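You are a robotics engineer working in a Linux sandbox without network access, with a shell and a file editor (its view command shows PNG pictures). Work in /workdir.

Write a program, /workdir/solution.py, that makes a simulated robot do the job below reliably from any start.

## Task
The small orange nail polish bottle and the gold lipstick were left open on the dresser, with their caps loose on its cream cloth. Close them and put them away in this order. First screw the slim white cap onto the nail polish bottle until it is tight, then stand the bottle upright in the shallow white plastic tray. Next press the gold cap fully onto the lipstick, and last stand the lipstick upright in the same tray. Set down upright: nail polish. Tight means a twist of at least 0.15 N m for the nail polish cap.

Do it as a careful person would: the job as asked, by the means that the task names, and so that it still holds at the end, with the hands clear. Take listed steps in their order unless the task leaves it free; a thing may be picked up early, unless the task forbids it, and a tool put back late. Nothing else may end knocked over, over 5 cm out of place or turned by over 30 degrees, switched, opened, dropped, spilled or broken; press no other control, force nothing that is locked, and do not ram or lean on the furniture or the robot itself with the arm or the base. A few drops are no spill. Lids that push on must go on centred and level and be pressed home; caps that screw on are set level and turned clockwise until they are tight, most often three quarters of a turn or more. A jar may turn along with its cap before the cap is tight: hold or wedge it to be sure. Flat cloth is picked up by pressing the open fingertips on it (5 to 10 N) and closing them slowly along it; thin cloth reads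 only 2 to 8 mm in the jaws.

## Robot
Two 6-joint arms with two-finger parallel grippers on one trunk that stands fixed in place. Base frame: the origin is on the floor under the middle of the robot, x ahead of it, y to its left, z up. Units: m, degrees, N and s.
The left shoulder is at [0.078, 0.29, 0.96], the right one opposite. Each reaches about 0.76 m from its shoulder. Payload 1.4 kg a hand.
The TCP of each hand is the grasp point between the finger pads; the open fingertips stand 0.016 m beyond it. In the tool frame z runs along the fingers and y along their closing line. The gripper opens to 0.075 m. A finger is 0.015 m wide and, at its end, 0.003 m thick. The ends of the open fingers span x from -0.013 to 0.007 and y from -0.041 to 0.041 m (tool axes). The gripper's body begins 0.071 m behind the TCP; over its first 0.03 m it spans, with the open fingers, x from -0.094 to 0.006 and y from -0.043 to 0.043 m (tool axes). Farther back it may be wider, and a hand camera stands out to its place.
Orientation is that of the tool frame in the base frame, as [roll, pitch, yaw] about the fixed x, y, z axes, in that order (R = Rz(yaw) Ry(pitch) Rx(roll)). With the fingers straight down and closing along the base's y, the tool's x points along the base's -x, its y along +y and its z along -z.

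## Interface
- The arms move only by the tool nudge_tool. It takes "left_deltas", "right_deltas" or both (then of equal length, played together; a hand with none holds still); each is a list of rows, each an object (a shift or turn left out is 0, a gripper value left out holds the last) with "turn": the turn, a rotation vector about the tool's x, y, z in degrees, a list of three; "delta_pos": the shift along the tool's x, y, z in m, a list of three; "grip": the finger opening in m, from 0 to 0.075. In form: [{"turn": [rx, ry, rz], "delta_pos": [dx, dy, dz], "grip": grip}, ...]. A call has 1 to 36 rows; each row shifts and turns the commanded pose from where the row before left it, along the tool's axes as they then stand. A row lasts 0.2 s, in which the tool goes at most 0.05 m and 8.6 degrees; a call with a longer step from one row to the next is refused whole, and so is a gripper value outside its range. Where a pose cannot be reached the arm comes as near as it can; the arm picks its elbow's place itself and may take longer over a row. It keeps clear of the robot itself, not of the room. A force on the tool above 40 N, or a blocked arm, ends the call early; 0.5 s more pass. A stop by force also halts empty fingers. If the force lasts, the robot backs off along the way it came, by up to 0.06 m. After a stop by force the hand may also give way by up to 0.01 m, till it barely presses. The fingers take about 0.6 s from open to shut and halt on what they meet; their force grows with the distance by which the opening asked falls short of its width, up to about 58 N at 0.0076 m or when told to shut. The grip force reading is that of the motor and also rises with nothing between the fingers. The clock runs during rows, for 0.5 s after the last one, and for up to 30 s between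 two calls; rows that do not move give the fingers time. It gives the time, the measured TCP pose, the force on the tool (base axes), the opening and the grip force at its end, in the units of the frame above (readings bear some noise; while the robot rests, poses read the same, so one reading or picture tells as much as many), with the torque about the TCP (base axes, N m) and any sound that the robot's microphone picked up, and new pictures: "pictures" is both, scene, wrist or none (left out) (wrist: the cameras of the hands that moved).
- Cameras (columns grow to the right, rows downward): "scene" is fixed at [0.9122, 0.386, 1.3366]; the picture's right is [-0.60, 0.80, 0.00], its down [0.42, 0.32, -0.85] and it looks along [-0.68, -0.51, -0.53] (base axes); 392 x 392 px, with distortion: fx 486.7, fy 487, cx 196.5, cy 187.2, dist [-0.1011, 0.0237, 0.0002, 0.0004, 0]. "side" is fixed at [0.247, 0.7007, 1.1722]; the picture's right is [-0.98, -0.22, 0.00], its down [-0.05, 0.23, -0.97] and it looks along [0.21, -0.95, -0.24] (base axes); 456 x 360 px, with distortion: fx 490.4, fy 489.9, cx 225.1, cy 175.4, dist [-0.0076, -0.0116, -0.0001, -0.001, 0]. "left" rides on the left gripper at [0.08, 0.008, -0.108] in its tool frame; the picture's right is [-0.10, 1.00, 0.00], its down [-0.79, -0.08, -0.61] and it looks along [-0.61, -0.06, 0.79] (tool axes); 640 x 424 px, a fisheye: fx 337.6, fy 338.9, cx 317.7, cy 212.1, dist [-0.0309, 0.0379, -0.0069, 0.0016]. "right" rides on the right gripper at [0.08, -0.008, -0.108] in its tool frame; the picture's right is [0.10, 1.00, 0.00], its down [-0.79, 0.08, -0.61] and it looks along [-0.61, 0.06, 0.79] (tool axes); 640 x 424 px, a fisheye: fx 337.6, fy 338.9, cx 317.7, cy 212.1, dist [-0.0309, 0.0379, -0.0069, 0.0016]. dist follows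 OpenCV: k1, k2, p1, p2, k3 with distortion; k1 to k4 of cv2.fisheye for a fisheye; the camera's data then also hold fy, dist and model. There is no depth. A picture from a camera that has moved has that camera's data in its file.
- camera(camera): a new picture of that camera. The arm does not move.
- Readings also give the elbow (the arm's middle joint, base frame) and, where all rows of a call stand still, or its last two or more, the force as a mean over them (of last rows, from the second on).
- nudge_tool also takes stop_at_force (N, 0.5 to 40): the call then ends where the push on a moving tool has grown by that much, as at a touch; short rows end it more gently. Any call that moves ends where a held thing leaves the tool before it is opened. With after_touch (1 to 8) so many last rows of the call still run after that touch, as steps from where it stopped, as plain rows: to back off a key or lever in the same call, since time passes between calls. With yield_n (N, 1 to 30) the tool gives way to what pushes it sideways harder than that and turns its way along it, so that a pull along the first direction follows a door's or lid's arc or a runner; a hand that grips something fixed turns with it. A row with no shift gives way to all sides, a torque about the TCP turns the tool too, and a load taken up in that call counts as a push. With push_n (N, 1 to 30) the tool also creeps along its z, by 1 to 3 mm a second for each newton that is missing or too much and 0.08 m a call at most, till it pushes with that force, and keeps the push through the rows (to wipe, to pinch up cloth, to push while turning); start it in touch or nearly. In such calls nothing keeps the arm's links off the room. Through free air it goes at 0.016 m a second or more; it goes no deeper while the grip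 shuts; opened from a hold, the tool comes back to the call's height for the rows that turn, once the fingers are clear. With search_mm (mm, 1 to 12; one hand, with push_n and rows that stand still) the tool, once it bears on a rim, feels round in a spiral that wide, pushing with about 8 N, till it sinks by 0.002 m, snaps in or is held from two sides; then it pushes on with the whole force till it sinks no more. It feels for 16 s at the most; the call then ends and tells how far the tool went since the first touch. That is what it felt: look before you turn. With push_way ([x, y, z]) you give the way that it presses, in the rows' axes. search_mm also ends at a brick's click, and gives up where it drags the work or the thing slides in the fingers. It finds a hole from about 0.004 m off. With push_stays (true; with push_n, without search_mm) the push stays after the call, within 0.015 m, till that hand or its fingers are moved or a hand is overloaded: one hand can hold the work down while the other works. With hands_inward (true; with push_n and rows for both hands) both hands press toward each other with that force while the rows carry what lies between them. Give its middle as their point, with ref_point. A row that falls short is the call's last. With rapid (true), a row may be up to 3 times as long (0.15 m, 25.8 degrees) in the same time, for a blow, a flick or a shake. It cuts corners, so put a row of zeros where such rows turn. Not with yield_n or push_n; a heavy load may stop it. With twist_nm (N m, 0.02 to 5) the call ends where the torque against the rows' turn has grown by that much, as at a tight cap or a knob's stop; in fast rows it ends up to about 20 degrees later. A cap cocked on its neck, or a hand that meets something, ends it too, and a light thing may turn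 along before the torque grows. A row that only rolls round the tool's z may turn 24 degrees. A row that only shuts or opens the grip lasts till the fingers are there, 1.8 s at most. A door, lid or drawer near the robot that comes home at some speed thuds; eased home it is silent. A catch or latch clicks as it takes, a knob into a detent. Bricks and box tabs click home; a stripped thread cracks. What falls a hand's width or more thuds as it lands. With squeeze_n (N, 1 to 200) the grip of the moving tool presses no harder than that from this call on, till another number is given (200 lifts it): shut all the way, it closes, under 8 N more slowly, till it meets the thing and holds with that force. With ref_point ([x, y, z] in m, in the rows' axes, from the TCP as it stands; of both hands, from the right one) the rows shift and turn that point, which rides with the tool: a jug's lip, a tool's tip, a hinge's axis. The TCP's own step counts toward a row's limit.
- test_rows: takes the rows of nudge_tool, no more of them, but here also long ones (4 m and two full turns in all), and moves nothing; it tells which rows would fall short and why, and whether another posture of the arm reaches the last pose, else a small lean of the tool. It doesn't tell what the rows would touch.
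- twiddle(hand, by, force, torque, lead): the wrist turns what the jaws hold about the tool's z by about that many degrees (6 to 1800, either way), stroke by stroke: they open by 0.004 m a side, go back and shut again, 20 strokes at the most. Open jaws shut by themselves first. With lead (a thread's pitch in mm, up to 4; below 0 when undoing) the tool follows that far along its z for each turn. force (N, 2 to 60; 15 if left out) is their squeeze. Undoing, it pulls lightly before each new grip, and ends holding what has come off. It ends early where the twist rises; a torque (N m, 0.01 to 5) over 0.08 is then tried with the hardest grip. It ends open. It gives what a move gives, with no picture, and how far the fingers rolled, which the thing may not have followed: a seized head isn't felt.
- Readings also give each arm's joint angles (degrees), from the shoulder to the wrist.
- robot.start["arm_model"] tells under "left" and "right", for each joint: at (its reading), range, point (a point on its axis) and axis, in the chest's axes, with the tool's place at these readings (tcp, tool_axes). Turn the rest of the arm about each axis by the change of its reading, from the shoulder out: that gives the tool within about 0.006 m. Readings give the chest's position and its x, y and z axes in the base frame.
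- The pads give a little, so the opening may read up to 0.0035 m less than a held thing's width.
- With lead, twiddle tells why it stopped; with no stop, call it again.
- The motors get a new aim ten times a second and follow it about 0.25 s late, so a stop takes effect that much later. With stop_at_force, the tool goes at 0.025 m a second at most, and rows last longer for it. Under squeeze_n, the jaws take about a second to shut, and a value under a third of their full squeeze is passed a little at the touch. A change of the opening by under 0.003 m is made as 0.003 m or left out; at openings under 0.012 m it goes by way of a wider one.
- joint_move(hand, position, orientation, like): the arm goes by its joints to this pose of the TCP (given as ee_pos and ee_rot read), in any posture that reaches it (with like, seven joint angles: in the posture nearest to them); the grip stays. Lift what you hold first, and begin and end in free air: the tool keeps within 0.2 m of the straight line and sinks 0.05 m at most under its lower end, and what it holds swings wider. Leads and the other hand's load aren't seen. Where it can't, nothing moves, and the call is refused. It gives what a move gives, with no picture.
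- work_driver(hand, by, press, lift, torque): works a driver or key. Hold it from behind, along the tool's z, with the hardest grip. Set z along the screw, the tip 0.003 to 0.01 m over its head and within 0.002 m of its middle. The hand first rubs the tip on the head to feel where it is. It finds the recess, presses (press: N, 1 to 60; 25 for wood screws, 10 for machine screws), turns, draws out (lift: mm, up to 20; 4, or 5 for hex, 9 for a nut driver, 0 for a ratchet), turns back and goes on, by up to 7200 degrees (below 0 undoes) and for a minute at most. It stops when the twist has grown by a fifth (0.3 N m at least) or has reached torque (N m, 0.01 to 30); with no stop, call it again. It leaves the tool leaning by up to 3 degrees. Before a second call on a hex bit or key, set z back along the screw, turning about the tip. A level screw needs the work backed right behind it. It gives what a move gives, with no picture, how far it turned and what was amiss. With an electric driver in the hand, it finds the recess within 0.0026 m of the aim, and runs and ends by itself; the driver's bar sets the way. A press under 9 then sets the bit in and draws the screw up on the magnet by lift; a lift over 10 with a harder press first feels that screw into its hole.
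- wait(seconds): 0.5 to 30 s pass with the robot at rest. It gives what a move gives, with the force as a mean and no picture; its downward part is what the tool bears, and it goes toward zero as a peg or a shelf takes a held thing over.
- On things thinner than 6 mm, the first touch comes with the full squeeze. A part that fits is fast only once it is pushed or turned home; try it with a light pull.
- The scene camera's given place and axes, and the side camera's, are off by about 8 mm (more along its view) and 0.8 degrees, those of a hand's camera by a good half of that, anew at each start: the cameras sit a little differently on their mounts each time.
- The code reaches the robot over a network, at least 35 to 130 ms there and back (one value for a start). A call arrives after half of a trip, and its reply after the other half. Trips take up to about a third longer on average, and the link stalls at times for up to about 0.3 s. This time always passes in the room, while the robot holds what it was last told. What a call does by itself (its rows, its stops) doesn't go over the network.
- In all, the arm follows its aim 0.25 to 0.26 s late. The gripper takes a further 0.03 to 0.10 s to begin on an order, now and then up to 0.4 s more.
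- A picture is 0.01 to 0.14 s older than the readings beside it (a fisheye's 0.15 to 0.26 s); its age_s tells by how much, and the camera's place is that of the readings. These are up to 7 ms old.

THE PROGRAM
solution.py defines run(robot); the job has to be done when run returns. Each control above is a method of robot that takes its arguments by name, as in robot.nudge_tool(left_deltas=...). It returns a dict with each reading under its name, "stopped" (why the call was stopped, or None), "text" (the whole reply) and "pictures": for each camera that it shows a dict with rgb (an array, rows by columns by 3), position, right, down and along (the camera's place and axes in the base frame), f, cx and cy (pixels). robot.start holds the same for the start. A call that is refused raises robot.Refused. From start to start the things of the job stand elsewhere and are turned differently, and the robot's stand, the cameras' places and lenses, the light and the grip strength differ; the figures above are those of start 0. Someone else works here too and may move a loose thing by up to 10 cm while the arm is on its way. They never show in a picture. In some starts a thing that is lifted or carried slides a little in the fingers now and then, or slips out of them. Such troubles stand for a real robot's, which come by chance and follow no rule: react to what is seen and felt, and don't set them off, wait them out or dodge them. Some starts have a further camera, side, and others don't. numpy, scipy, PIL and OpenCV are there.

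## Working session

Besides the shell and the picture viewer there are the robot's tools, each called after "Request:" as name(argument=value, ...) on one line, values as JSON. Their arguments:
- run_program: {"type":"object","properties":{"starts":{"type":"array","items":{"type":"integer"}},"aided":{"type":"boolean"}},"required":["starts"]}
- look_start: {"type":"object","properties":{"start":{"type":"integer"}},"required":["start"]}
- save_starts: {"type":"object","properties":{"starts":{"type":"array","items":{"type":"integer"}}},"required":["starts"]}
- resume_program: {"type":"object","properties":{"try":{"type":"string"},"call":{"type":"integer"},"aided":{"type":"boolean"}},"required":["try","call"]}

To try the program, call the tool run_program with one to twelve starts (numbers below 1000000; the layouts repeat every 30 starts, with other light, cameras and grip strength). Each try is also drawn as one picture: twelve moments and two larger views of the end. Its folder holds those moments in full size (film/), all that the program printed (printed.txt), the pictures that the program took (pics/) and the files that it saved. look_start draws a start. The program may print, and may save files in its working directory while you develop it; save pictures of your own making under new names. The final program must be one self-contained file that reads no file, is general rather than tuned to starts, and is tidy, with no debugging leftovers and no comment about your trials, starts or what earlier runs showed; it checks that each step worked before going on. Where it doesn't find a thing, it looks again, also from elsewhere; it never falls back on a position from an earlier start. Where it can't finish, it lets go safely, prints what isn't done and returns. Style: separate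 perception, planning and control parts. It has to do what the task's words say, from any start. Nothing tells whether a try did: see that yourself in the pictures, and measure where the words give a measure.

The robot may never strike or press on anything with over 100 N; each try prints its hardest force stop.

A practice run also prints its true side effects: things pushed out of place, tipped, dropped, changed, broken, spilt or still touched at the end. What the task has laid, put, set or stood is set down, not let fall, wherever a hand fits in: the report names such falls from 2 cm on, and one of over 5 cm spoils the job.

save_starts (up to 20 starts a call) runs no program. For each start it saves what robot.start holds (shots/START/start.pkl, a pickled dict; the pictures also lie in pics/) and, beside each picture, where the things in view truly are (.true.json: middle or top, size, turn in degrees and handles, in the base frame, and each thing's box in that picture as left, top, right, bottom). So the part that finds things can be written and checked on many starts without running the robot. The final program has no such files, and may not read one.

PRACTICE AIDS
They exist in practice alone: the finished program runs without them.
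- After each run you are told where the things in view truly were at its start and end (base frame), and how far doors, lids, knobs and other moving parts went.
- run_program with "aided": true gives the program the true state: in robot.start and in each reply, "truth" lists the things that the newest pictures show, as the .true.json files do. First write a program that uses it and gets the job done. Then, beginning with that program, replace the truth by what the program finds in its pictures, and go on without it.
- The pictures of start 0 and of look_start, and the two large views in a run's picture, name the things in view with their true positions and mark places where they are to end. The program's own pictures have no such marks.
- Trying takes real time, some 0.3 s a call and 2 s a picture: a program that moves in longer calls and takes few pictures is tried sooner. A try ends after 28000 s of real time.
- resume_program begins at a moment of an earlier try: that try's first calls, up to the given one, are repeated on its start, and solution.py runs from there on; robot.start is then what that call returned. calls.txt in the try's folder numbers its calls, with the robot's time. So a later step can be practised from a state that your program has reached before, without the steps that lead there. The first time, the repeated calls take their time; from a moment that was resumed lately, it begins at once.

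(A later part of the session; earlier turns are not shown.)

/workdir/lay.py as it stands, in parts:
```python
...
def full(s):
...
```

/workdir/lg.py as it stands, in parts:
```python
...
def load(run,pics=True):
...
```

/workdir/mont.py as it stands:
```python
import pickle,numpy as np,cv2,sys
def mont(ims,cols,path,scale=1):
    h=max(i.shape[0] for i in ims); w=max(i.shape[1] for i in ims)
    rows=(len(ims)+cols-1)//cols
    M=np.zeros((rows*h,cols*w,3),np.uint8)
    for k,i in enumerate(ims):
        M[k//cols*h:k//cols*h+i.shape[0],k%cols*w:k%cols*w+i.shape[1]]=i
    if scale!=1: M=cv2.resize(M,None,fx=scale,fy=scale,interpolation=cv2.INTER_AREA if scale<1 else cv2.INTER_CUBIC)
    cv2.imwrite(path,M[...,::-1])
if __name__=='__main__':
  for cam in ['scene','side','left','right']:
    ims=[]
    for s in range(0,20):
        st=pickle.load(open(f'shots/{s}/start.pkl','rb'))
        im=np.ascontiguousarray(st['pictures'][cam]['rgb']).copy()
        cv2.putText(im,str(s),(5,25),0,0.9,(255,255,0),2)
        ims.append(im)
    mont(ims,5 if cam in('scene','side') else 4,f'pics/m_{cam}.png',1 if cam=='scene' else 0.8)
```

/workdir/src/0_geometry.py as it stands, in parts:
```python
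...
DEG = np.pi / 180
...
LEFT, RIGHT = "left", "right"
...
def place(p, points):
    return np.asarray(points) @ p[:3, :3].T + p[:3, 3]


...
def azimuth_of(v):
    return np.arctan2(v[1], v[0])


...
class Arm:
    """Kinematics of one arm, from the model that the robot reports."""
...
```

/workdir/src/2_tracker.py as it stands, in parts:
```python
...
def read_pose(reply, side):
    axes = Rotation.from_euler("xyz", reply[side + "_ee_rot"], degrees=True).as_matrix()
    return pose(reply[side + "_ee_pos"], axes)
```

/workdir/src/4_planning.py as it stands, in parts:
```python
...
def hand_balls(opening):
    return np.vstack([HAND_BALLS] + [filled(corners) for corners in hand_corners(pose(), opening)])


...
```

View /workdir/start0/pics/000_scene.png

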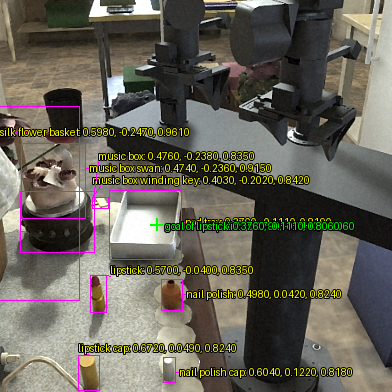

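```bash
cd /workdir && ls runs/023_start0 runs/023_start0/film | head -60; cat ov.py sh.py lg.py; cut -c1-220 runs/023_start0/trace.txt
```

```text
runs/023_start0:
calls.txt
ck_0.pkl
ck_10.pkl
ck_118.pkl
ck_137.pkl
ck_65.pkl
ck_95.pkl
film
film.png
log.pkl
pics
printed.txt
solution.py
trace.txt

runs/023_start0/film:
00_0s.png
01_19s.png
02_31s.png
03_50s.png
04_74s.png
05_96s.png
06_111s.png
07_138s.png
08_169s.png
09_199s.png
10_222s.png
11_253s.png
# usage: ov.py run cols size scale names calls...   (replays view+follow from the logged tracker state)
from lg import *
from mont import mont
import copy
SN={'B':BOTTLE,'W':WHITE_CAP,'L':LIPSTICK,'G':GOLD_CAP}
def tracker_at(L,o):
    T=Tracker.__new__(Tracker); T.__dict__.update(copy.deepcopy(o['tracker'])); T.arms={h:Arm(L[0][3],h) for h in(LEFT,RIGHT)}; return T
if __name__=='__main__':
    L=load(sys.argv[1]); cols,size=int(sys.argv[2]),int(sys.argv[3]); sc=float(sys.argv[4]); names=[SN[c] for c in sys.argv[5] if c in SN]; ims=[]; by={l[0]:l for l in L}
    for n in sys.argv[6:]:
        n=min(k for k in by if k>=int(n) and 'tracker' in by[k][3]); o=by[n][3]; (h,p),=o['pictures'].items(); T=tracker_at(L,o); v=T.view(h,p); m=T.follow(v,T.solids)
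        print(n,h,{k:round(float(x),2) for k,x in m.items()})
        im=overlay(T,v,names,None if names else (320,212),sc,size); cv2.putText(im,f'{n} {h}',(3,14),0,0.5,(255,255,0),1); ims.append(im)
    mont(ims,cols,'pics/a.png')
# usage: sh.py run cols scale crop calls...
from lg import *
from mont import mont
L=load(sys.argv[1]); cols=int(sys.argv[2]); sc=float(sys.argv[3]); crop=sys.argv[4]; ims=[]
by={l[0]:l for l in L}
for n in sys.argv[5:]:
    for c,p in by[int(n)][3]['pictures'].items():
        im=p['rgb']
        if c in('left','right'):
            im=im[::-1,::-1]
            if crop!='-': x0,y0,x1,y1=map(int,crop.split(',')); im=im[y0:y1,x0:x1]
        im=cv2.resize(np.ascontiguousarray(im),None,fx=sc,fy=sc,interpolation=cv2.INTER_CUBIC if sc>=1 else cv2.INTER_AREA)
        cv2.putText(im,f'{n} {c}',(3,14),0,0.5,(255,255,0),1); ims.append(im)
mont(ims,cols,'pics/a.png')
import pickle,glob,sys,cv2,os
exec(''.join(open(f).read() for f in sorted(glob.glob('/workdir/src/[0-9]_*.py'))))
np.set_printoptions(precision=2,suppress=True,linewidth=220)
TN={BOTTLE:'nail polish',WHITE_CAP:'nail polish cap',LIPSTICK:'lipstick',GOLD_CAP:'lipstick cap'}
def load(run,pics=True):
    run=sorted(glob.glob(f'/workdir/runs/{run}*'),key=len)[0]
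    L=pickle.load(open(run+'/log.pkl','rb'))
    if pics:
        import json
        files=sorted(glob.glob(run+'/pics/*.png'))
        meta={f:json.load(open(f[:-4]+'.json')) for f in files}
        used=set()
        for n,name,kw,o in L:
            for c,p in o['pictures'].items():
                for f in files:
                    if f not in used and f.endswith(c+'.png') and np.allclose(meta[f]['position'],p['position'],atol=1e-5):
                        used.add(f); p['file']=f; p['rgb']=cv2.imread(f)[...,::-1].copy(); break
    return L
def joint_log(L,side):
    st=L[0][3]; arm=Arm(st,side); aim=read_pose(st,side); out=[]
    rq=lambda o: arm.solve(read_pose(o,side),np.array(o[side+'_joint angles'])[Arm.JOINTS]*DEG)[0]
    q=rq(st); qa=q
    for n,name,kw,o in L[1:]:
        if name=='nudge_tool' and side+'_deltas' in kw:
            qs=[qa]
            for r in kw[side+'_deltas']:
                aim=aim@offset(np.r_[r.get('delta_pos',[0,0,0]),np.array(r.get('turn',[0,0,0]))*DEG]); qs.append(arm.solve(aim,qs[-1])[0])
            q2=rq(o); F=np.r_[o[side+'_ft_force'],o[side+'_torque']]
            out.append(dict(n=n,q0=q,q=q2,aims=np.array(qs),tau=arm.jacobian(q2).T@F,F=F,t=o['t'],p=read_pose(o,side),aim=aim)); q=q2; qa=qs[-1]
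    return out
def overlay(T,view,names=None,crop=None,scale=3,size=110,fingers=True):
    side=view.side; P=T.aim(view); im=np.clip(view.rgb,0,255).astype(np.uint8)
    names=names or T.solids
    c=np.mean([view.project(place(P[n],UP*SOLIDS[n].height/2)) for n in names],0) if crop is None else np.array(crop)
    x0,y0=(c-np.array([size,min(size,424)])/2).astype(int)
    M=np.array([[scale,0,-x0*scale],[0,scale,-y0*scale]],float)
    im=cv2.warpAffine(im,M,(int(size*scale),int(min(size,424)*scale)),flags=cv2.INTER_CUBIC)
    O=[(T.outline(view,n,P)[0],(0,255,0)) for n in T.solids]
    if fingers: O.append((finger_outline(view,P[side],T.openings[side]),(0,255,255)))
    for o,col in O:
        for p in o.pixels: cv2.circle(im,tuple(np.round((p-[x0,y0])*scale).astype(int).tolist()),0,col,-1)
    extra=[]
    if TRAY in P: c4=np.array([[1,1],[1,-1],[-1,-1],[-1,1],[1,1]])*Tray.HALF; extra+=[place(P[TRAY],[*(a+(b-a)*t),Tray.HEIGHT]) for a,b in zip(c4,c4[1:]) for t in np.linspace(0,1,20)]
    if FRONT in P: extra+=[place(P[FRONT],[0,t,0]) for t in np.linspace(-.3,.3,80)]
    for p in extra: cv2.circle(im,tuple(np.round((view.project(p)-[x0,y0])*scale).astype(int).tolist()),1,(255,0,255),-1)
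    return np.ascontiguousarray(im[::-1,::-1])
[0] == survey cpu 0
[1] l go t3.2 (486 101 989 az-30 p27) err [ 0.6 -0.7 -0.8] F[-3.2, 1.4, -1.6] w0.075
[2]    see l 
[2]    search B 1 0.89 [500.  36. 800.]
[2]    see l B(0.97) 496 39 819/0 d-2,-3,-5/0
[2]    search L 1 0.96 [572.   -39.   797.61]
[2]    see l L(0.93) 575 -39 831/0 d5,1,-4/0
[2]    search G 1 1.00 [674.    54.   797.66]
[2]    see l G(1.00) 673 55 820/0 d1,6,-4/0
[2]    search W 1 0.81 [602.   126.   797.38]
[3] l go t6.6 (520 202 950 az-25 p35) err [ 0.6 -0.1  0.3] F[4.9, -2.0, -0.2] w0.075
[4]    see l B(0.98) 496 41 819/0 d-2,-1,-5/0; L(0.92) 570 -41 830/0 d0,-1,-5/0; G(1.00) 670 50 820/0 d-2,1,-4/0
[4]    search W 2 0.83 [602.   126.   796.95]
[5] l go t10.6 (430 10 969 az-50 p25) err [-0.3 -0.7 -1.1] F[-2.1, 2.1, -0.7] w0.075
[6]    see l B(0.95) 493 42 822/0 d-5,-0,-2/0; L(0.93) 567 -41 833/0 d-3,-1,-2/0; G(1.00) 668 50 823/0 d-4,1,-1/0
[6]    search W 3 0.86 [599.   126.   799.83]
[6]    see l W(0.90) 599 124 817/0 d-5,2,-1/0
[7] l go t13.7 (475 61 949 az-20 p35) err [-0.8  1.1 -1.1] F[4.6, -2.7, 0.9] w0.075
[8]    see l B(0.95) 494 44 822/0 d-4,2,-2/0; L(0.94) 567 -39 833/0 d-3,1,-2/0; G(0.99) 668 52 823/0 d-4,3,-1/0; W(0.27) 600 125 816/0 d-4,3,-2/0
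[8]    search W 3 0.77 [596.59 127.75 799.85]
[8]    see l W(0.31) 597 128 816/0 d-7,6,-2/0
[8]    tray 4 0.66 [ 372. -112.  800.] ([0.376, -0.111, 0.819], 8)
[8]    hem 0.79 -45.46830374311414
[9] r go t19.2 (360 -104 977 az40 p20) err [-1.8 -0.5 -3.4] F[0.7, 0.9, 2.0] w0.075
[10]    see r B(0.99) 496 45 822/0 d-2,3,-2/0; L(0.86) 571 -37 834/0 d1,3,-1/0; G(1.00) 671 54 823/0 d-1,5,-1/0; W(0.91) 599 126 817/0 d-5,4,-1/0
[10] == cap_bottle cpu 5
[10]    plan l take the white cap (599 126 824 az-18 p42) crowd 0.03 [3.4 6.9 4.  6.8 0.8 4.  5.3]
[11] l grip t20.9 (475 62 948 az-20 p35)  F[3.9, -3.2, 1.6] w0.038
[12] l go t23.4 (565 139 872 az-18 p41) err [-2.   2.4 -3.8] F[0.0, 0.0, 1.6] w0.038
[13]    see l B(0.92) 497 44 822/0 d-1,2,-2/0; L(0.88) 571 -38 833/0 d1,2,-2/0; G(0.50) 671 53 823/0 d-1,4,-1/0; W(0.90) 601 126 817/0 d-3,4,-1/0
[15] l settle t26.8 (584 132 849 az-18 p42) err [ 2.2 -0.1  3. ] F[9.5, -4.1, -1.0] w0.038
[16]    see l B(0.93) 497 44 822/0 d-1,2,-2/0; L(0.79) 571 -38 833/0 d1,2,-2/0; G(0.97) 672 53 823/0 d-0,4,-1/0; W(0.58) 601 125 817/0 d-3,3,-1/0
[18] l settle t30.6 (603 125 824 az-18 p42) err [ 1.4 -0.7  1. ] F[-3.4, 0.8, -0.4] w0.038
[19]    see l B(-); L(0.72) 571 -38 834/0 d1,2,-1/0; G(-); W(0.69) 601 125 817/0 d-3,3,-1/0
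[22] l settle t34.5 (598 125 821 az-18 p42) err [-2.8  0.1 -2.7] F[-0.8, 1.0, 1.3] w0.038
[23] l grip t37.1 (597 127 819 az-18 p41)  F[-0.4, 0.4, 1.6] w0.0151
[24]    see l B(0.83) 497 44 822/0 d-1,2,-2/0; L(0.71) 571 -38 833/0 d1,2,-2/0; G(0.92) 672 53 822/0 d-0,4,-2/0; W(0.67) 601 125 817/0 d-3,4,-1/0
[24]    plan l bring the white cap to its place (493 47 886 az-30 p41) crowd 0.00 [5.1 8.8 5.4 8.6 6. ]
[24]    plan r watch the other hand (416 -37 883 az45 p48) crowd 0.00 [ 5.5  6.2 13.1  1.8  8.5  3.9  1.1]
[25] r go t42.1 (417 -38 883 az45 p48) err [ 1.3 -0.6 -0.5] F[0.0, -0.5, 0.9] w0.075
[26]    see r B(0.94) 499 44 819/0 d1,2,-5/0; L(0.98) 572 -37 830/0 d2,3,-5/0; G(0.96) 672 54 820/0 d0,5,-4/0; W(-)
[27] l go t45.8 (494 44 878 az-30 p41) err [ 1.1 -3.1  1.6] F[7.7, -3.7, -1.3] w0.0151
[28]    see l B(0.90) 498 44 820/0 d0,2,-4/0; W(0.53) 499 42 876/1 d-1,4,-3/0
[29]    see r B(0.99) 498 45 820/0 d0,3,-4/0; W(-)
[29]    gap [ 2.02 -2.22 61.46]
[31]    see l B(0.94) 498 45 820/0 d0,3,-4/0; W(0.58) 497 45 861/0 d-0,4,-3/1
[32]    see r B(0.98) 498 45 820/0 d0,3,-4/0; W(-)
[32]    gap [-1.49 -0.87 46.47]
[38] rehearsed W [ 0.  0. 46.] [ 1.22 -0.02 45.52] trim [ 1.1 -1.9  0.7]
[39] l sink t76.0 (496 45 861 az-30 p41) err [ 1.5 -0.1  4.3] F[-0.3, -0.6, 2.5] w0.0151
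[39] lowered W [ 4.12 -0.44 44.29]
[40]    see l B(0.95) 498 45 820/0 d0,3,-4/0; W(0.55) 502 43 859/1 d-0,4,-3/1
[41]    see r B(0.99) 498 45 820/0 d0,3,-4/0; W(-)
[41]    gap [ 4.58  0.41 44.42]
[43]    see l B(0.94) 498 45 820/0 d0,3,-4/0; W(0.56) 498 43 863/0 d-1,3,-3/2
[44]    see r B(0.99) 498 45 820/0 d0,3,-4/0; W(-)
[44]    gap [ 0.89 -1.14 47.64]
[49] rehearsed W [ 0.  0. 46.] [-0.05  0.31 45.17] trim [ 1.2 -1.2  0.4]
[50] l sink t102.3 (496 46 861 az-30 p40) err [ 2.1 -0.2  4.3] F[0.2, 0.4, 3.1] w0.0151
[50] lowered W [ 3.65  0.64 44.17]
[51]    see l B(0.94) 498 45 820/0 d0,3,-4/0; W(0.46) 502 43 860/1 d-0,4,-2/2
[52]    see r B(0.98) 499 45 820/0 d1,3,-4/0; W(-)
[52]    gap [ 3.95  0.45 44.46]
[54]    see l B(0.93) 498 45 820/0 d0,3,-4/0; W(0.45) 498 46 863/1 d-0,4,-3/3
[55]    see r B(0.99) 499 45 820/0 d1,3,-4/0; W(-)
[55]    gap [-1.04  0.32 47.67]
[58] rehearsed W [-0.6 -0.  46. ] [-0.73  0.2  47.45] trim [ 1.1 -1.6 -0.4]
[59] l sink t121.5 (493 48 858 az-30 p38) err [-0.4  1.   2.4] F[1.1, -0.3, 3.4] w0.0151
[59] lowered W [ 0.24  0.04 40.4 ]
[60]    see l B(0.92) 499 45 820/0 d1,3,-4/3; W(0.49) 499 44 855/1 d-0,3,-3/3
[61]    see r B(0.89) 499 45 820/1 d1,3,-4/3; W(0.98) 499 45 855/0 d-0,4,-3/3
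[61]    gap [ 1.02 -0.77 40.02]
[62] l grip t123.2 (494 48 856 az-30 p38)  F[1.6, -1.3, 2.3] w0.0371
[64]    see l B(0.94) 498 46 820/0 d1,3,-4/0; L(0.95) 572 -36 831/0 d2,4,-4/0; G(0.99) 673 55 821/0 d1,6,-3/0; W(0.49) 498 46 854/0 d1,3,-4/0
[65]    see r B(0.97) 498 46 820/0 d1,3,-4/0; L(0.98) 573 -36 831/0 d3,4,-4/0; G(0.97) 673 55 821/0 d1,6,-3/0; W(0.69) 498 46 855/0 d1,3,-3/0
[65] == screw cpu 10
[65]    plan l hold the bottle (496 53 813 az-70 p85) crowd 0.04 [4.8 7.6 4.  0.8 4.8]
[65]    plan r watch the other hand (395 -14 903 az30 p45) crowd 0.00 [ 6.2  7.9 14.5  6.   3.1 11.2  6.3  2. ]
[66] r go t128.8 (396 -13 905 az31 p45) err [1.  1.7 2.1] F[-1.7, -3.5, -0.1] w0.075
[67] l grip t129.8 (470 61 894 az-30 p38)  F[2.6, -0.8, -1.0] w0.0521
[67]    route 3 [1.8 5.3 7.5 1.4 4.5 4.3 6.1 0.4] ['nail polish bottle', 'lipstick', 'gold cap', 'white cap', 'tray', "dresser's front edge"]
[68] l go t137.8 (479 100 832 az-70 p85) err [ 0.2  0.4 -0. ] F[-2.3, -0.1, 3.2] w0.0521
[69]    see r B(0.92) 499 47 820/0 d2,4,-4/0; L(0.98) 573 -35 832/0 d3,5,-3/0; G(0.99) 673 56 821/0 d1,7,-3/0; W(0.71) 499 47 855/0 d2,4,-3/0
[70] l settle t139.8 (487 81 815 az-70 p85) err [ 0.8  0.2 -0.2] F[-1.1, 0.6, -0.1] w0.0521
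[71]    see r B(0.82) 499 46 820/0 d2,3,-4/0; L(0.98) 574 -35 832/0 d4,5,-3/0; G(0.99) 674 56 821/0 d2,7,-3/0; W(0.69) 499 46 855/0 d2,3,-3/0
[73] l settle t143.6 (497 55 814 az-69 p85) err [1.  1.5 1.4] F[0.2, 0.6, -0.7] w0.0521
[74]    see r B(0.93) 499 46 820/0 d2,3,-4/0; L(0.98) 574 -35 832/0 d4,5,-3/0; G(0.99) 674 56 821/0 d2,7,-3/0; W(0.59) 499 46 855/0 d2,3,-3/0
[75] l settle t145.2 (496 53 814 az-70 p85) err [-0.2  0.2  0.5] F[1.2, 0.4, -1.2] w0.0521
[76] l grip t146.6 (496 54 813 az-70 p85)  F[2.1, -0.3, 0.8] w0.0281
[77]    see r B(0.93) 500 47 821/0 d2,3,-3/0; L(0.98) 574 -35 832/0 d4,5,-3/0; G(0.99) 674 56 821/0 d2,7,-3/0; W(0.71) 500 47 855/0 d2,3,-3/0
[77]    plan l offer the cap (387 -121 867 az-57 p85) crowd 0.00 [ 9.7 16.4  1.5  1.   3.2]
[78] r grip t148.3 (395 -11 905 az31 p45)  F[-3.7, -3.2, 0.4] w0.0304
[79] r go t152.6 (339 -155 1012 az33 p21) err [ 2.5 -0.5  4.9] F[-0.8, 0.0, -2.3] w0.0304
[80] l go t159.4 (385 -121 863 az-57 p84) err [-1.5  0.4 -3.8] F[-0.9, 2.5, 3.7] w0.0281
[81] l settle t160.7 (388 -121 864 az-57 p85) err [ 0.9  0.6 -3.2] F[-1.7, 1.1, 1.9] w0.0281
[82]    see r B(0.83) 394 -129 870/1 d3,-0,-1/1; L(0.92) 574 -35 831/0 d4,5,-4/0; G(1.00) 675 56 821/0 d3,7,-3/0; W(1.08) 394 -130 905/2 d4,-0,-0/1
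[84] r settle t165.1 (394 -131 944 az33 p1) err [ 0.1  0.6 -1.6] F[-4.6, -2.1, -1.8] w0.0304
[85]    see r B(0.76) 397 -127 870/1 d6,2,-1/1; L(0.90) 576 -33 831/0 d6,7,-4/0; G(0.12) 676 58 820/0 d4,9,-4/0; W(0.72) 397 -128 905/1 d7,2,-0/1
[86] r settle t167.6 (397 -127 913 az33 p1) err [ 0.2  0.8 -0.3] F[-0.7, -0.1, 2.4] w0.0304
[87] r grip t169.2 (397 -127 911 az33 p1)  F[-3.1, -1.6, 0.5] w0.0146
[88] twist 1 0.07 0.07 -0.06 0.0146
[89] twist 1 0.06 0.02 -0.09 0.0146
[90] twist 1 0.08 0.05 -0.1 0.0146
[91] twist 1 0.34 0.62 -0.06 0.0146
[95] twist 5 0.31 0.51 -0.07 0.0146
[95] == stow_bottle cpu 12
[96] r grip t181.0 (398 -124 910 az-25 p2)  F[2.6, 4.1, -0.7] w0.0296
[98] l settle t184.1 (390 -118 860 az-57 p85) err [-1.8  0.9 -2.4] F[0.2, -0.3, 1.5] w0.028
[98]    plan r take the white cap (395 -126 907 az27 p0) crowd 0.00 [ 8.5 14.9  3.4 11.8  2. ]
[99] r settle t189.3 (395 -125 944 az27 p0) err [-0.   0.2  1.6] F[-0.4, -1.0, -1.4] w0.0296
[100]    see r B(0.72) 396 -125 867/1 d7,3,-1/1; L(0.91) 577 -32 831/0 d7,8,-4/0; G(0.21) 676 59 820/0 d4,10,-4/0; W(0.83) 395 -125 902/1 d7,3,1/1
[103] r settle t194.9 (396 -125 910 az28 p1) err [ 0.4 -0.1  2.9] F[-0.2, -0.6, -1.9] w0.0296
[104] r grip t196.4 (396 -125 910 az28 p1)  F[2.7, 0.5, -0.5] w0.0148
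[105] l grip t197.4 (391 -118 860 az-57 p85)  F[0.7, -1.9, 1.3] w0.0499
[107]    see r B(0.74) 396 -125 867/1 d7,3,-1/1; L(0.81) 577 -32 831/0 d7,8,-4/0; G(0.00) 677 59 820/0 d5,10,-4/0; W(1.08) 396 -126 902/1 d8,2,1/1
[108] l grip t200.9 (369 -85 874 az-57 p87)  F[0.5, -1.9, -2.9] w0.0749
[108]    plan r bring the nail polish bottle to its place (354 -129 875 az30 p2) crowd 0.00 [ 9.1 16.2  1.8  1.7  3.3]
[108]    plan l watch the other hand (302 -7 952 az-52 p30) crowd 0.00 [ 7.8 13.6 19.2  7.7  6.9 18.  11.5  1.1]
[108]    route 2 [ 1.9  9.1 15.8  2.2  2.4  5.5  5.4  0.1] ['nail polish bottle', 'lipstick', 'gold cap', 'white cap', 'tray', "dresser's front edge"]
[110] l go t210.3 (304 -9 958 az-52 p31) err [ 1.6 -1.9  5.7] F[-1.0, -0.3, -2.2] w0.0749
[111]    see l B(0.80) 396 -125 866/1 d7,3,-2/1; L(0.93) 577 -32 831/0 d7,8,-4/0; G(0.99) 676 59 820/0 d4,10,-4/0; W(1.35) 396 -125 901/1 d8,3,-0/1
[111]    tray 1 0.61 [ 383. -109.  798.] ([0.376, -0.111, 0.819], 111)
[111]    plan r bring the nail polish bottle to its place (353 -129 876 az30 p2) crowd 0.00 [ 9.1 16.2  1.8  1.8  3.3  1. ]
[112] r go t213.3 (354 -127 886 az30 p2) err [ 1.1  1.5 -0.5] F[4.1, 3.0, 0.2] w0.0148
[113]    see r B(0.52) 355 -127 843/1 d7,2,-2/1; L(0.00) 577 -32 831/0 d7,8,-4/0; G(0.00) 676 59 820/0 d4,10,-4/0; W(1.10) 355 -128 878/1 d8,1,-1/1
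[114] r settle t215.1 (353 -128 877 az30 p2) err [ 0.1  0.6 -1.3] F[0.1, -0.9, 1.2] w0.0148
[115] r sink t219.3 (353 -128 868 az30 p2) err [-0.6  0.2  7.5] F[3.3, 1.5, 6.4] w0.0148
[116] r grip t220.4 (354 -127 863 az30 p2)  F[1.4, 0.0, 1.6] w0.0368
[118]    see r B(0.45) 355 -129 824/0 d9,1,-4/0; L(0.50) 577 -32 831/0 d7,8,-4/0; G(0.00) 676 59 820/0 d4,10,-4/0; W(0.88) 355 -128 858/0 d9,2,-3/0
[118] == cap_lipstick cpu 14
[119] r grip t223.8 (352 -126 909 az30 p2)  F[0.1, -0.6, -2.1] w0.0748
[120] r go t227.0 (262 -205 1017 az5 p8) err [-7.6 35.  -2.1] F[-5.3, 11.3, 0.1] w0.074
[121] l go t230.6 (485 102 989 az-30 p27) err [-0.4  0.4 -1.2] F[-5.5, 1.8, -2.0] w0.0749
[122]    see l B(0.04) 355 -128 824/0 d25,-12,-4/0; L(0.93) 576 -32 831/0 d6,8,-4/0; G(0.97) 676 60 820/0 d4,11,-4/0; W(0.39) 355 -128 858/0 d25,-12,-3/0
[122]    search B 1 0.57 [ 336.63 -116.44  797.84]
[122]    plan l take the gold cap (676 60 831 az-21 p48) crowd 0.00 [14.5  3.9 14.9  8.   2.3  1.8  8.4]
[123] l grip t232.0 (485 101 991 az-30 p27)  F[-4.9, 1.9, -2.6] w0.0409
[124] l go t235.6 (643 71 882 az-21 p49) err [ 1.  -2.2  2.5] F[0.2, -0.9, 1.6] w0.0409
[125]    see l B(-); L(0.93) 577 -32 831/0 d7,8,-4/0; G(0.99) 677 59 820/0 d5,10,-4/0; W(-)
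[127] l settle t239.1 (655 69 848 az-21 p47) err [-0.5  1.  -3. ] F[-1.9, 0.0, 0.5] w0.0409
[128]    see l B(-); L(0.92) 577 -32 831/0 d7,8,-4/0; G(0.93) 676 60 820/0 d4,11,-4/0; W(-)
[130] l settle t242.8 (674 61 825 az-21 p47) err [-2.3  1.1 -6.7] F[4.1, -1.4, -1.8] w0.0409
[131]    see l B(-); L(-); G(0.66) 676 59 820/0 d4,10,-4/0; W(-)
[134] l settle t247.1 (678 59 833 az-21 p48) err [ 2.1 -0.5  1.2] F[3.2, -1.4, -1.3] w0.0409
[135] l grip t248.5 (678 59 833 az-21 p48)  F[3.4, -1.8, -0.2] w0.0187
[136]    see l B(-); L(-); G(0.68) 676 60 820/1 d4,10,-5/1; W(-)
[136]    plan l bring the gold cap to its place (579 -33 923 az-33 p49) crowd 0.00 [10.   9.7  5.4 11.4  3.4]
[136]    plan r watch the other hand (491 -109 887 az42 p48) crowd 0.00 [3.5 5.5 3.  2.2 9.3 1.7 0.9]
[136]    route 1 [ 4.1  6.6 13.9  2.9  2.6  9.8 -0.6  4.4] ['nail polish bottle', 'lipstick', 'gold cap', 'white cap', 'tray', "dresser's front edge"]
[137] !! None stopped in row 15 (right hand): the force on the tool passed its limit at 52 N (the readings are from after the stop); the commanded pose is now the measured one
[137] == regroup cpu 17
```

View /workdir/runs/023_start0/film.png

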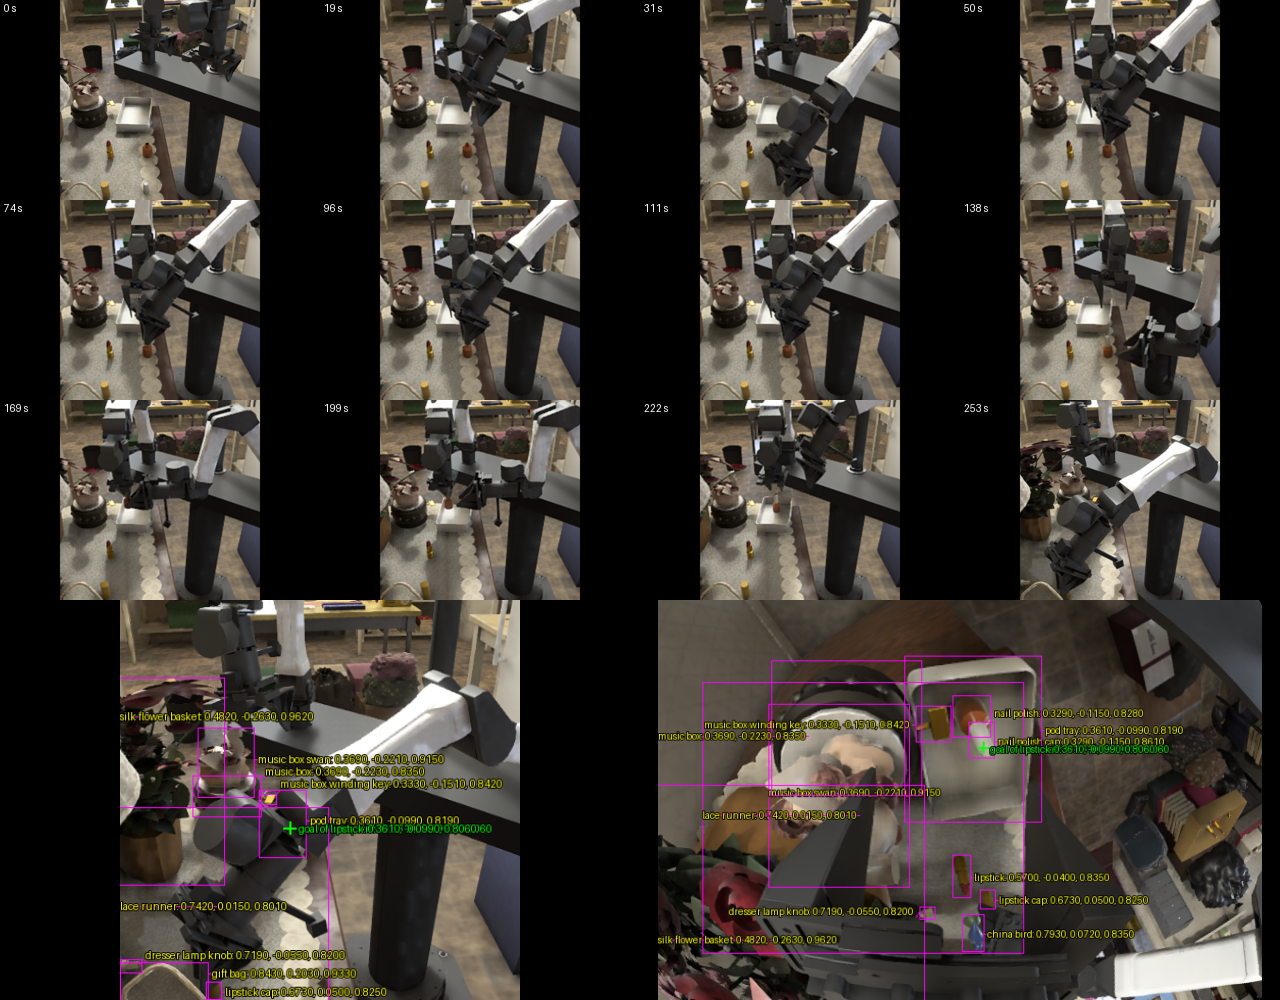

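```bash
cd /workdir && cat lay.py | head -60; ls shots | head -50; ls shots/0 shots/0/pics; cat shots/0/pics/000_scene.true.json | head -c 3000
```

```text
import json,glob,pickle,numpy as np
def truth(s):
    d={}
    for f in glob.glob(f'shots/{s}/pics/*.true.json'):
        for t in json.load(open(f))['things']:
            n=t['name']+('_top' if 'top' in t else '')
            d[n]=t
    return d
if __name__=='__main__':
  for s in range(40):
    d=truth(s); st=pickle.load(open(f'shots/{s}/start.pkl','rb'))
    print(s,list(st['pictures']),st['left_ee_pos'],st['right_ee_pos'],st['chest position'])
    for n,t in d.items():
        if 'moves' in t: continue
        print('    ',n,t.get('centre',t.get('top')),t.get('size'),t.get('yaw'),t.get('tilt'),t.get('foot_top_z'))
def full(s):
    d=dict(truth(s%30+30)) if s%30<10 else {}
    d.update(truth(s%30))
    m=d.get('music box'); 
    yaw=next((d[k]['yaw']+90 for k in('nail polish cap','lipstick cap','silk flower basket') if k in d),None)
    if yaw is None: yaw=m['yaw']+160
    x=np.array([np.cos(np.radians(yaw)),np.sin(np.radians(yaw)),0]); y=np.cross([0,0,1],x)
    o=np.array(m['centre'])*[1,1,0]
    d.setdefault('nail polish cap',dict(centre=o+0.34*x+0.175*y+[0,0,.818])); d.setdefault('lipstick cap',dict(centre=o+0.34*x+0.075*y+[0,0,.824]))
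    return d,o,x,y
0
1
10
11
12
13
14
15
16
17
18
19
2
20
21
22
23
24
25
26
27
28
29
3
30
31
32
33
34
35
36
37
38
39
4
5
6
7
8
9
shots/0:
pics
start.pkl

shots/0/pics:
000_left.json
000_left.png
000_left.true.json
000_right.json
000_right.png
000_right.true.json
000_scene.json
000_scene.png
000_scene.true.json
000_side.json
000_side.png
000_side.true.json
{"time_s": 0.0, "things": [{"name": "nail polish", "centre": [0.498, 0.042, 0.824], "size": [0.031, 0.029, 0.044], "yaw": 34.0, "tilt": 0, "foot_top_z": [0.802, 0.846], "box": [161, 279, 182, 310]}, {"name": "pod tray", "top": [0.376, -0.111, 0.806], "size": [0.164, 0.104], "yaw": -146.0}, {"name": "lipstick", "centre": [0.57, -0.04, 0.835], "size": [0.019, 0.019, 0.066], "yaw": -131.0, "tilt": 0, "foot_top_z": [0.802, 0.868], "box": [90, 275, 106, 312]}, {"name": "pod tray", "centre": [0.376, -0.111, 0.819], "size": [0.17, 0.11, 0.035], "yaw": -146.0, "tilt": 0, "foot_top_z": [0.802, 0.837], "box": [109, 190, 181, 259]}, {"name": "music box winding key", "centre": [0.403, -0.202, 0.842], "handles": [[0.402, -0.201, 0.842]], "moves": "turns", "axis": [0.89, -0.45, 0.0], "pivot": [0.419, -0.21, 0.842], "now": -0.0, "shut_open": [0.0, 360.0], "box": [92, 197, 108, 208]}, {"name": "music box swan", "centre": [0.474, -0.236, 0.915], "moves": "turns", "axis": [0.0, 0.0, 1.0], "pivot": [0.476, -0.238, 0.872], "now": 0.1, "shut_open": [0.0, 360.0], "box": [21, 143, 85, 218]}, {"name": "music box", "centre": [0.476, -0.238, 0.835], "size": [0.124, 0.124, 0.066], "yaw": -117.0, "tilt": 0, "foot_top_z": [0.802, 0.868], "box": [20, 191, 94, 252]}, {"name": "nail polish cap", "centre": [0.604, 0.122, 0.818], "size": [0.016, 0.016, 0.034], "yaw": -47.0, "tilt": 0, "foot_top_z": [0.802, 0.835], "box": [163, 357, 175, 382]}, {"name":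 "lipstick cap", "centre": [0.672, 0.049, 0.824], "size": [0.02, 0.02, 0.046], "yaw": -47.0, "tilt": 0, "foot_top_z": [0.802, 0.847], "box": [78, 355, 99, 390]}, {"name": "silk flower basket", "centre": [0.598, -0.247, 0.961], "size": [0.287, 0.382, 0.32], "yaw": -47.0, "tilt": 0, "foot_top_z": [0.802, 1.121], "box": [-11, 106, 79, 300]}]}
```

```bash
cd /workdir && cat > a13.py <<'EOF'
from lg import *
import lay
for s in range(40):
    st=pickle.load(open(f'shots/{s}/start.pkl','rb')); d,o,x,y=lay.full(s)
    f=lambda p:(np.array([(np.array(p)-o)@x,0.24-(np.array(p)-o)@y])*1e3).round().astype(int)
    r=read_pose(st,RIGHT); b=hand_balls(0.075); ins=(0.24-(place(r,b[:,:3])-o)@y+b[:,3]).max()
    if s<30: print(s,np.round(np.array(st['left_ee_pos'])*1e3),np.round(np.array(st['right_ee_pos'])*1e3),'%.3f'%ins,*[f(d[k]['centre']) if k in d else '-' for k in('nail polish','lipstick','pod tray','silk flower basket')], round((d['pod tray']['yaw']-np.degrees(azimuth_of(x))+90)%180-90))
a=Arm(st,LEFT); print(a.base,a.points,a.limits/DEG)
names=set()
for s in range(40):
    d,o,x,y=lay.full(s)
    for k,t in d.items():
        if k not in names and 'size' in t and 'centre' in t: names.add(k); print(k,(np.array([(np.array(t['centre'])-o)@x,0.24-(np.array(t['centre'])-o)@y])*1e3).round(),t['size'],round(t['yaw']-np.degrees(azimuth_of(x))),t['foot_top_z'])
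EOF
python3 a13.py
```

```text
0 [ 300.  145. 1024.] [ 252. -104. 1023.] 0.084 [207  50] [204 159] [13 79] [ 83 330] -9
1 [ 261.   76. 1024.] [ 289. -165. 1024.] 0.140 [181  68] [200 186] [39 86] [ 83 331] 0
2 [ 294.  160. 1024.] [ 264.  -65. 1023.] 0.070 [205  50] [158 160] [41 86] [ 84 331] 0
3 [ 261.   79. 1024.] [ 275. -187. 1024.] 0.141 [172  65] [201 186] [41 85] [ 83 331] 0
4 [ 289.  166. 1024.] [ 252. -102. 1024.] 0.093 [170  61] [200 184] [39 86] [ 84 330] 0
5 [ 300.  144. 1024.] [ 296. -152. 1024.] 0.162 [187  53] [190 160] [40 84] [ 83 330] 0
6 [ 264.   66. 1024.] [ 296. -161. 1027.] 0.120 [178  41] [213 148] [39 85] [ 85 330] 0
7 [ 242.  481. 1022.] [ 260.  -86. 1023.] 0.113 [223  75] [173 158] [39 85] [ 84 330] 0
8 [ 297.  154. 1024.] [ 261.  -83. 1023.] 0.109 [211  77] [178 160] [14 73] [ 83 331] 0
9 [ 291.  165. 1026.] [ 248. -110. 1023.] 0.095 [184  72] [199 185] [40 85] [ 84 330] 0
10 [ 248.  114. 1024.] [ 248. -109. 1024.] 0.071 [218  57] [191 162] [40 85] - 0
11 [ 300.  149. 1024.] [ 258.  -91. 1023.] 0.120 [223  94] [200 185] [40 86] [ 83 331] 0
12 [ 258.   86. 1025.] [ 284. -173. 1024.] 0.118 [181  59] [200 186] [40 85] [ 83 331] 0
13 [ 258.   91. 1024.] [ 247. -112. 1024.] 0.071 [158  54] [199 186] [40 85] - 0
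14 [ 259.   88. 1024.] [ 252. -108. 1024.] 0.057 [214  91] [200 187] [40 86] - 0
15 [ 288.  171. 1024.] [ 261.  -74. 1024.] 0.087 [164  51] [200 185] [39 86] [ 84 330] 0
16 [ 293.  157. 1024.] [ 258.  -93. 1024.] 0.127 [172  58] [199 184] [11 86] [ 84 330] -5
17 [ 249.  108. 1024.] [ 296. -154. 1024.] 0.167 [171  63] [201 186] [41 85] [ 83 331] 0
18 [ 262.  461. 1021.] [ 300. -144. 1024.] 0.142 [212  72] [171 158] [40 85] [ 84 330] 0
19 [ 294.  159. 1024.] [ 254. -103. 1024.] 0.099 [167  49] [212 164] [39 85] [ 84 330] 0
20 [ 255.  111. 1023.] [ 298. -147. 1024.] 0.152 [208  49] [201 164] [40 85] [ 83 331] 0
21 [ 290.  161. 1024.] [ 259.  -81. 1024.] 0.049 [213  89] [199 183] [39 84] - 0
22 [ 289.  164. 1024.] [ 257.  -92. 1024.] 0.125 [215  61] [179 157] [39 85] [ 84 330] 0
23 [ 301.  142. 1024.] [ 256.  -99. 1024.] 0.076 [223  81] [153 133] [-8 77] - -5
24 [ 297.  150. 1024.] [ 294. -156. 1024.] 0.165 [211  81] [201 186] [-18  89] [ 83 331] 2
25 [ 292.  164. 1024.] [ 260.  -86. 1023.] 0.078 [217  82] [139 163] [40 85] [ 83 330] 0
26 [ 261.   76. 1025.] [ 316. -235. 1024.] 0.185 [215  91] [199 185] [40 85] [ 83 330] 0
27 [ 295.  158. 1024.] [ 270.  -59. 1023.] 0.079 [178  62] [200 184] [39 85] [ 85 329] 0
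28 [ 257.   95. 1024.] [ 250. -112. 1024.] 0.122 [179  66] [199 184] [39 85] [ 84 330] 0
29 [ 252.  107. 1024.] [ 257.  -96. 1024.] 0.111 [198  75] [199 184] [39 84] [ 84 329] 0
[0.06 0.3  0.92] [[0.06 0.3  0.92]
 [0.08 0.29 0.96]
 [0.1  0.28 1.22]
 [0.32 0.18 1.27]
 [0.36 0.16 1.19]
 [0.33 0.18 1.16]] [[-148.  173.]
 [ -88.  118.]
 [   2.  175.]
 [ -88.   88.]
 [   2.  178.]
 [-118.  118.]]
nail polish [207.  50.] [0.031, 0.029, 0.044] -9 [0.802, 0.846]
lipstick [204. 159.] [0.019, 0.019, 0.066] -174 [0.802, 0.868]
pod tray [13. 79.] [0.17, 0.11, 0.035] -189 [0.802, 0.837]
music box [  0. 240.] [0.124, 0.124, 0.066] -160 [0.802, 0.868]
silk flower basket [ 83. 330.] [0.287, 0.382, 0.32] -90 [0.802, 1.121]
nail polish cap [339.  64.] [0.016, 0.016, 0.034] -90 [0.802, 0.835]
lipstick cap [339. 164.] [0.02, 0.02, 0.046] -90 [0.802, 0.847]
dresser lamp [303. 341.] [0.256, 0.25, 0.458] -180 [0.801, 1.26]
```

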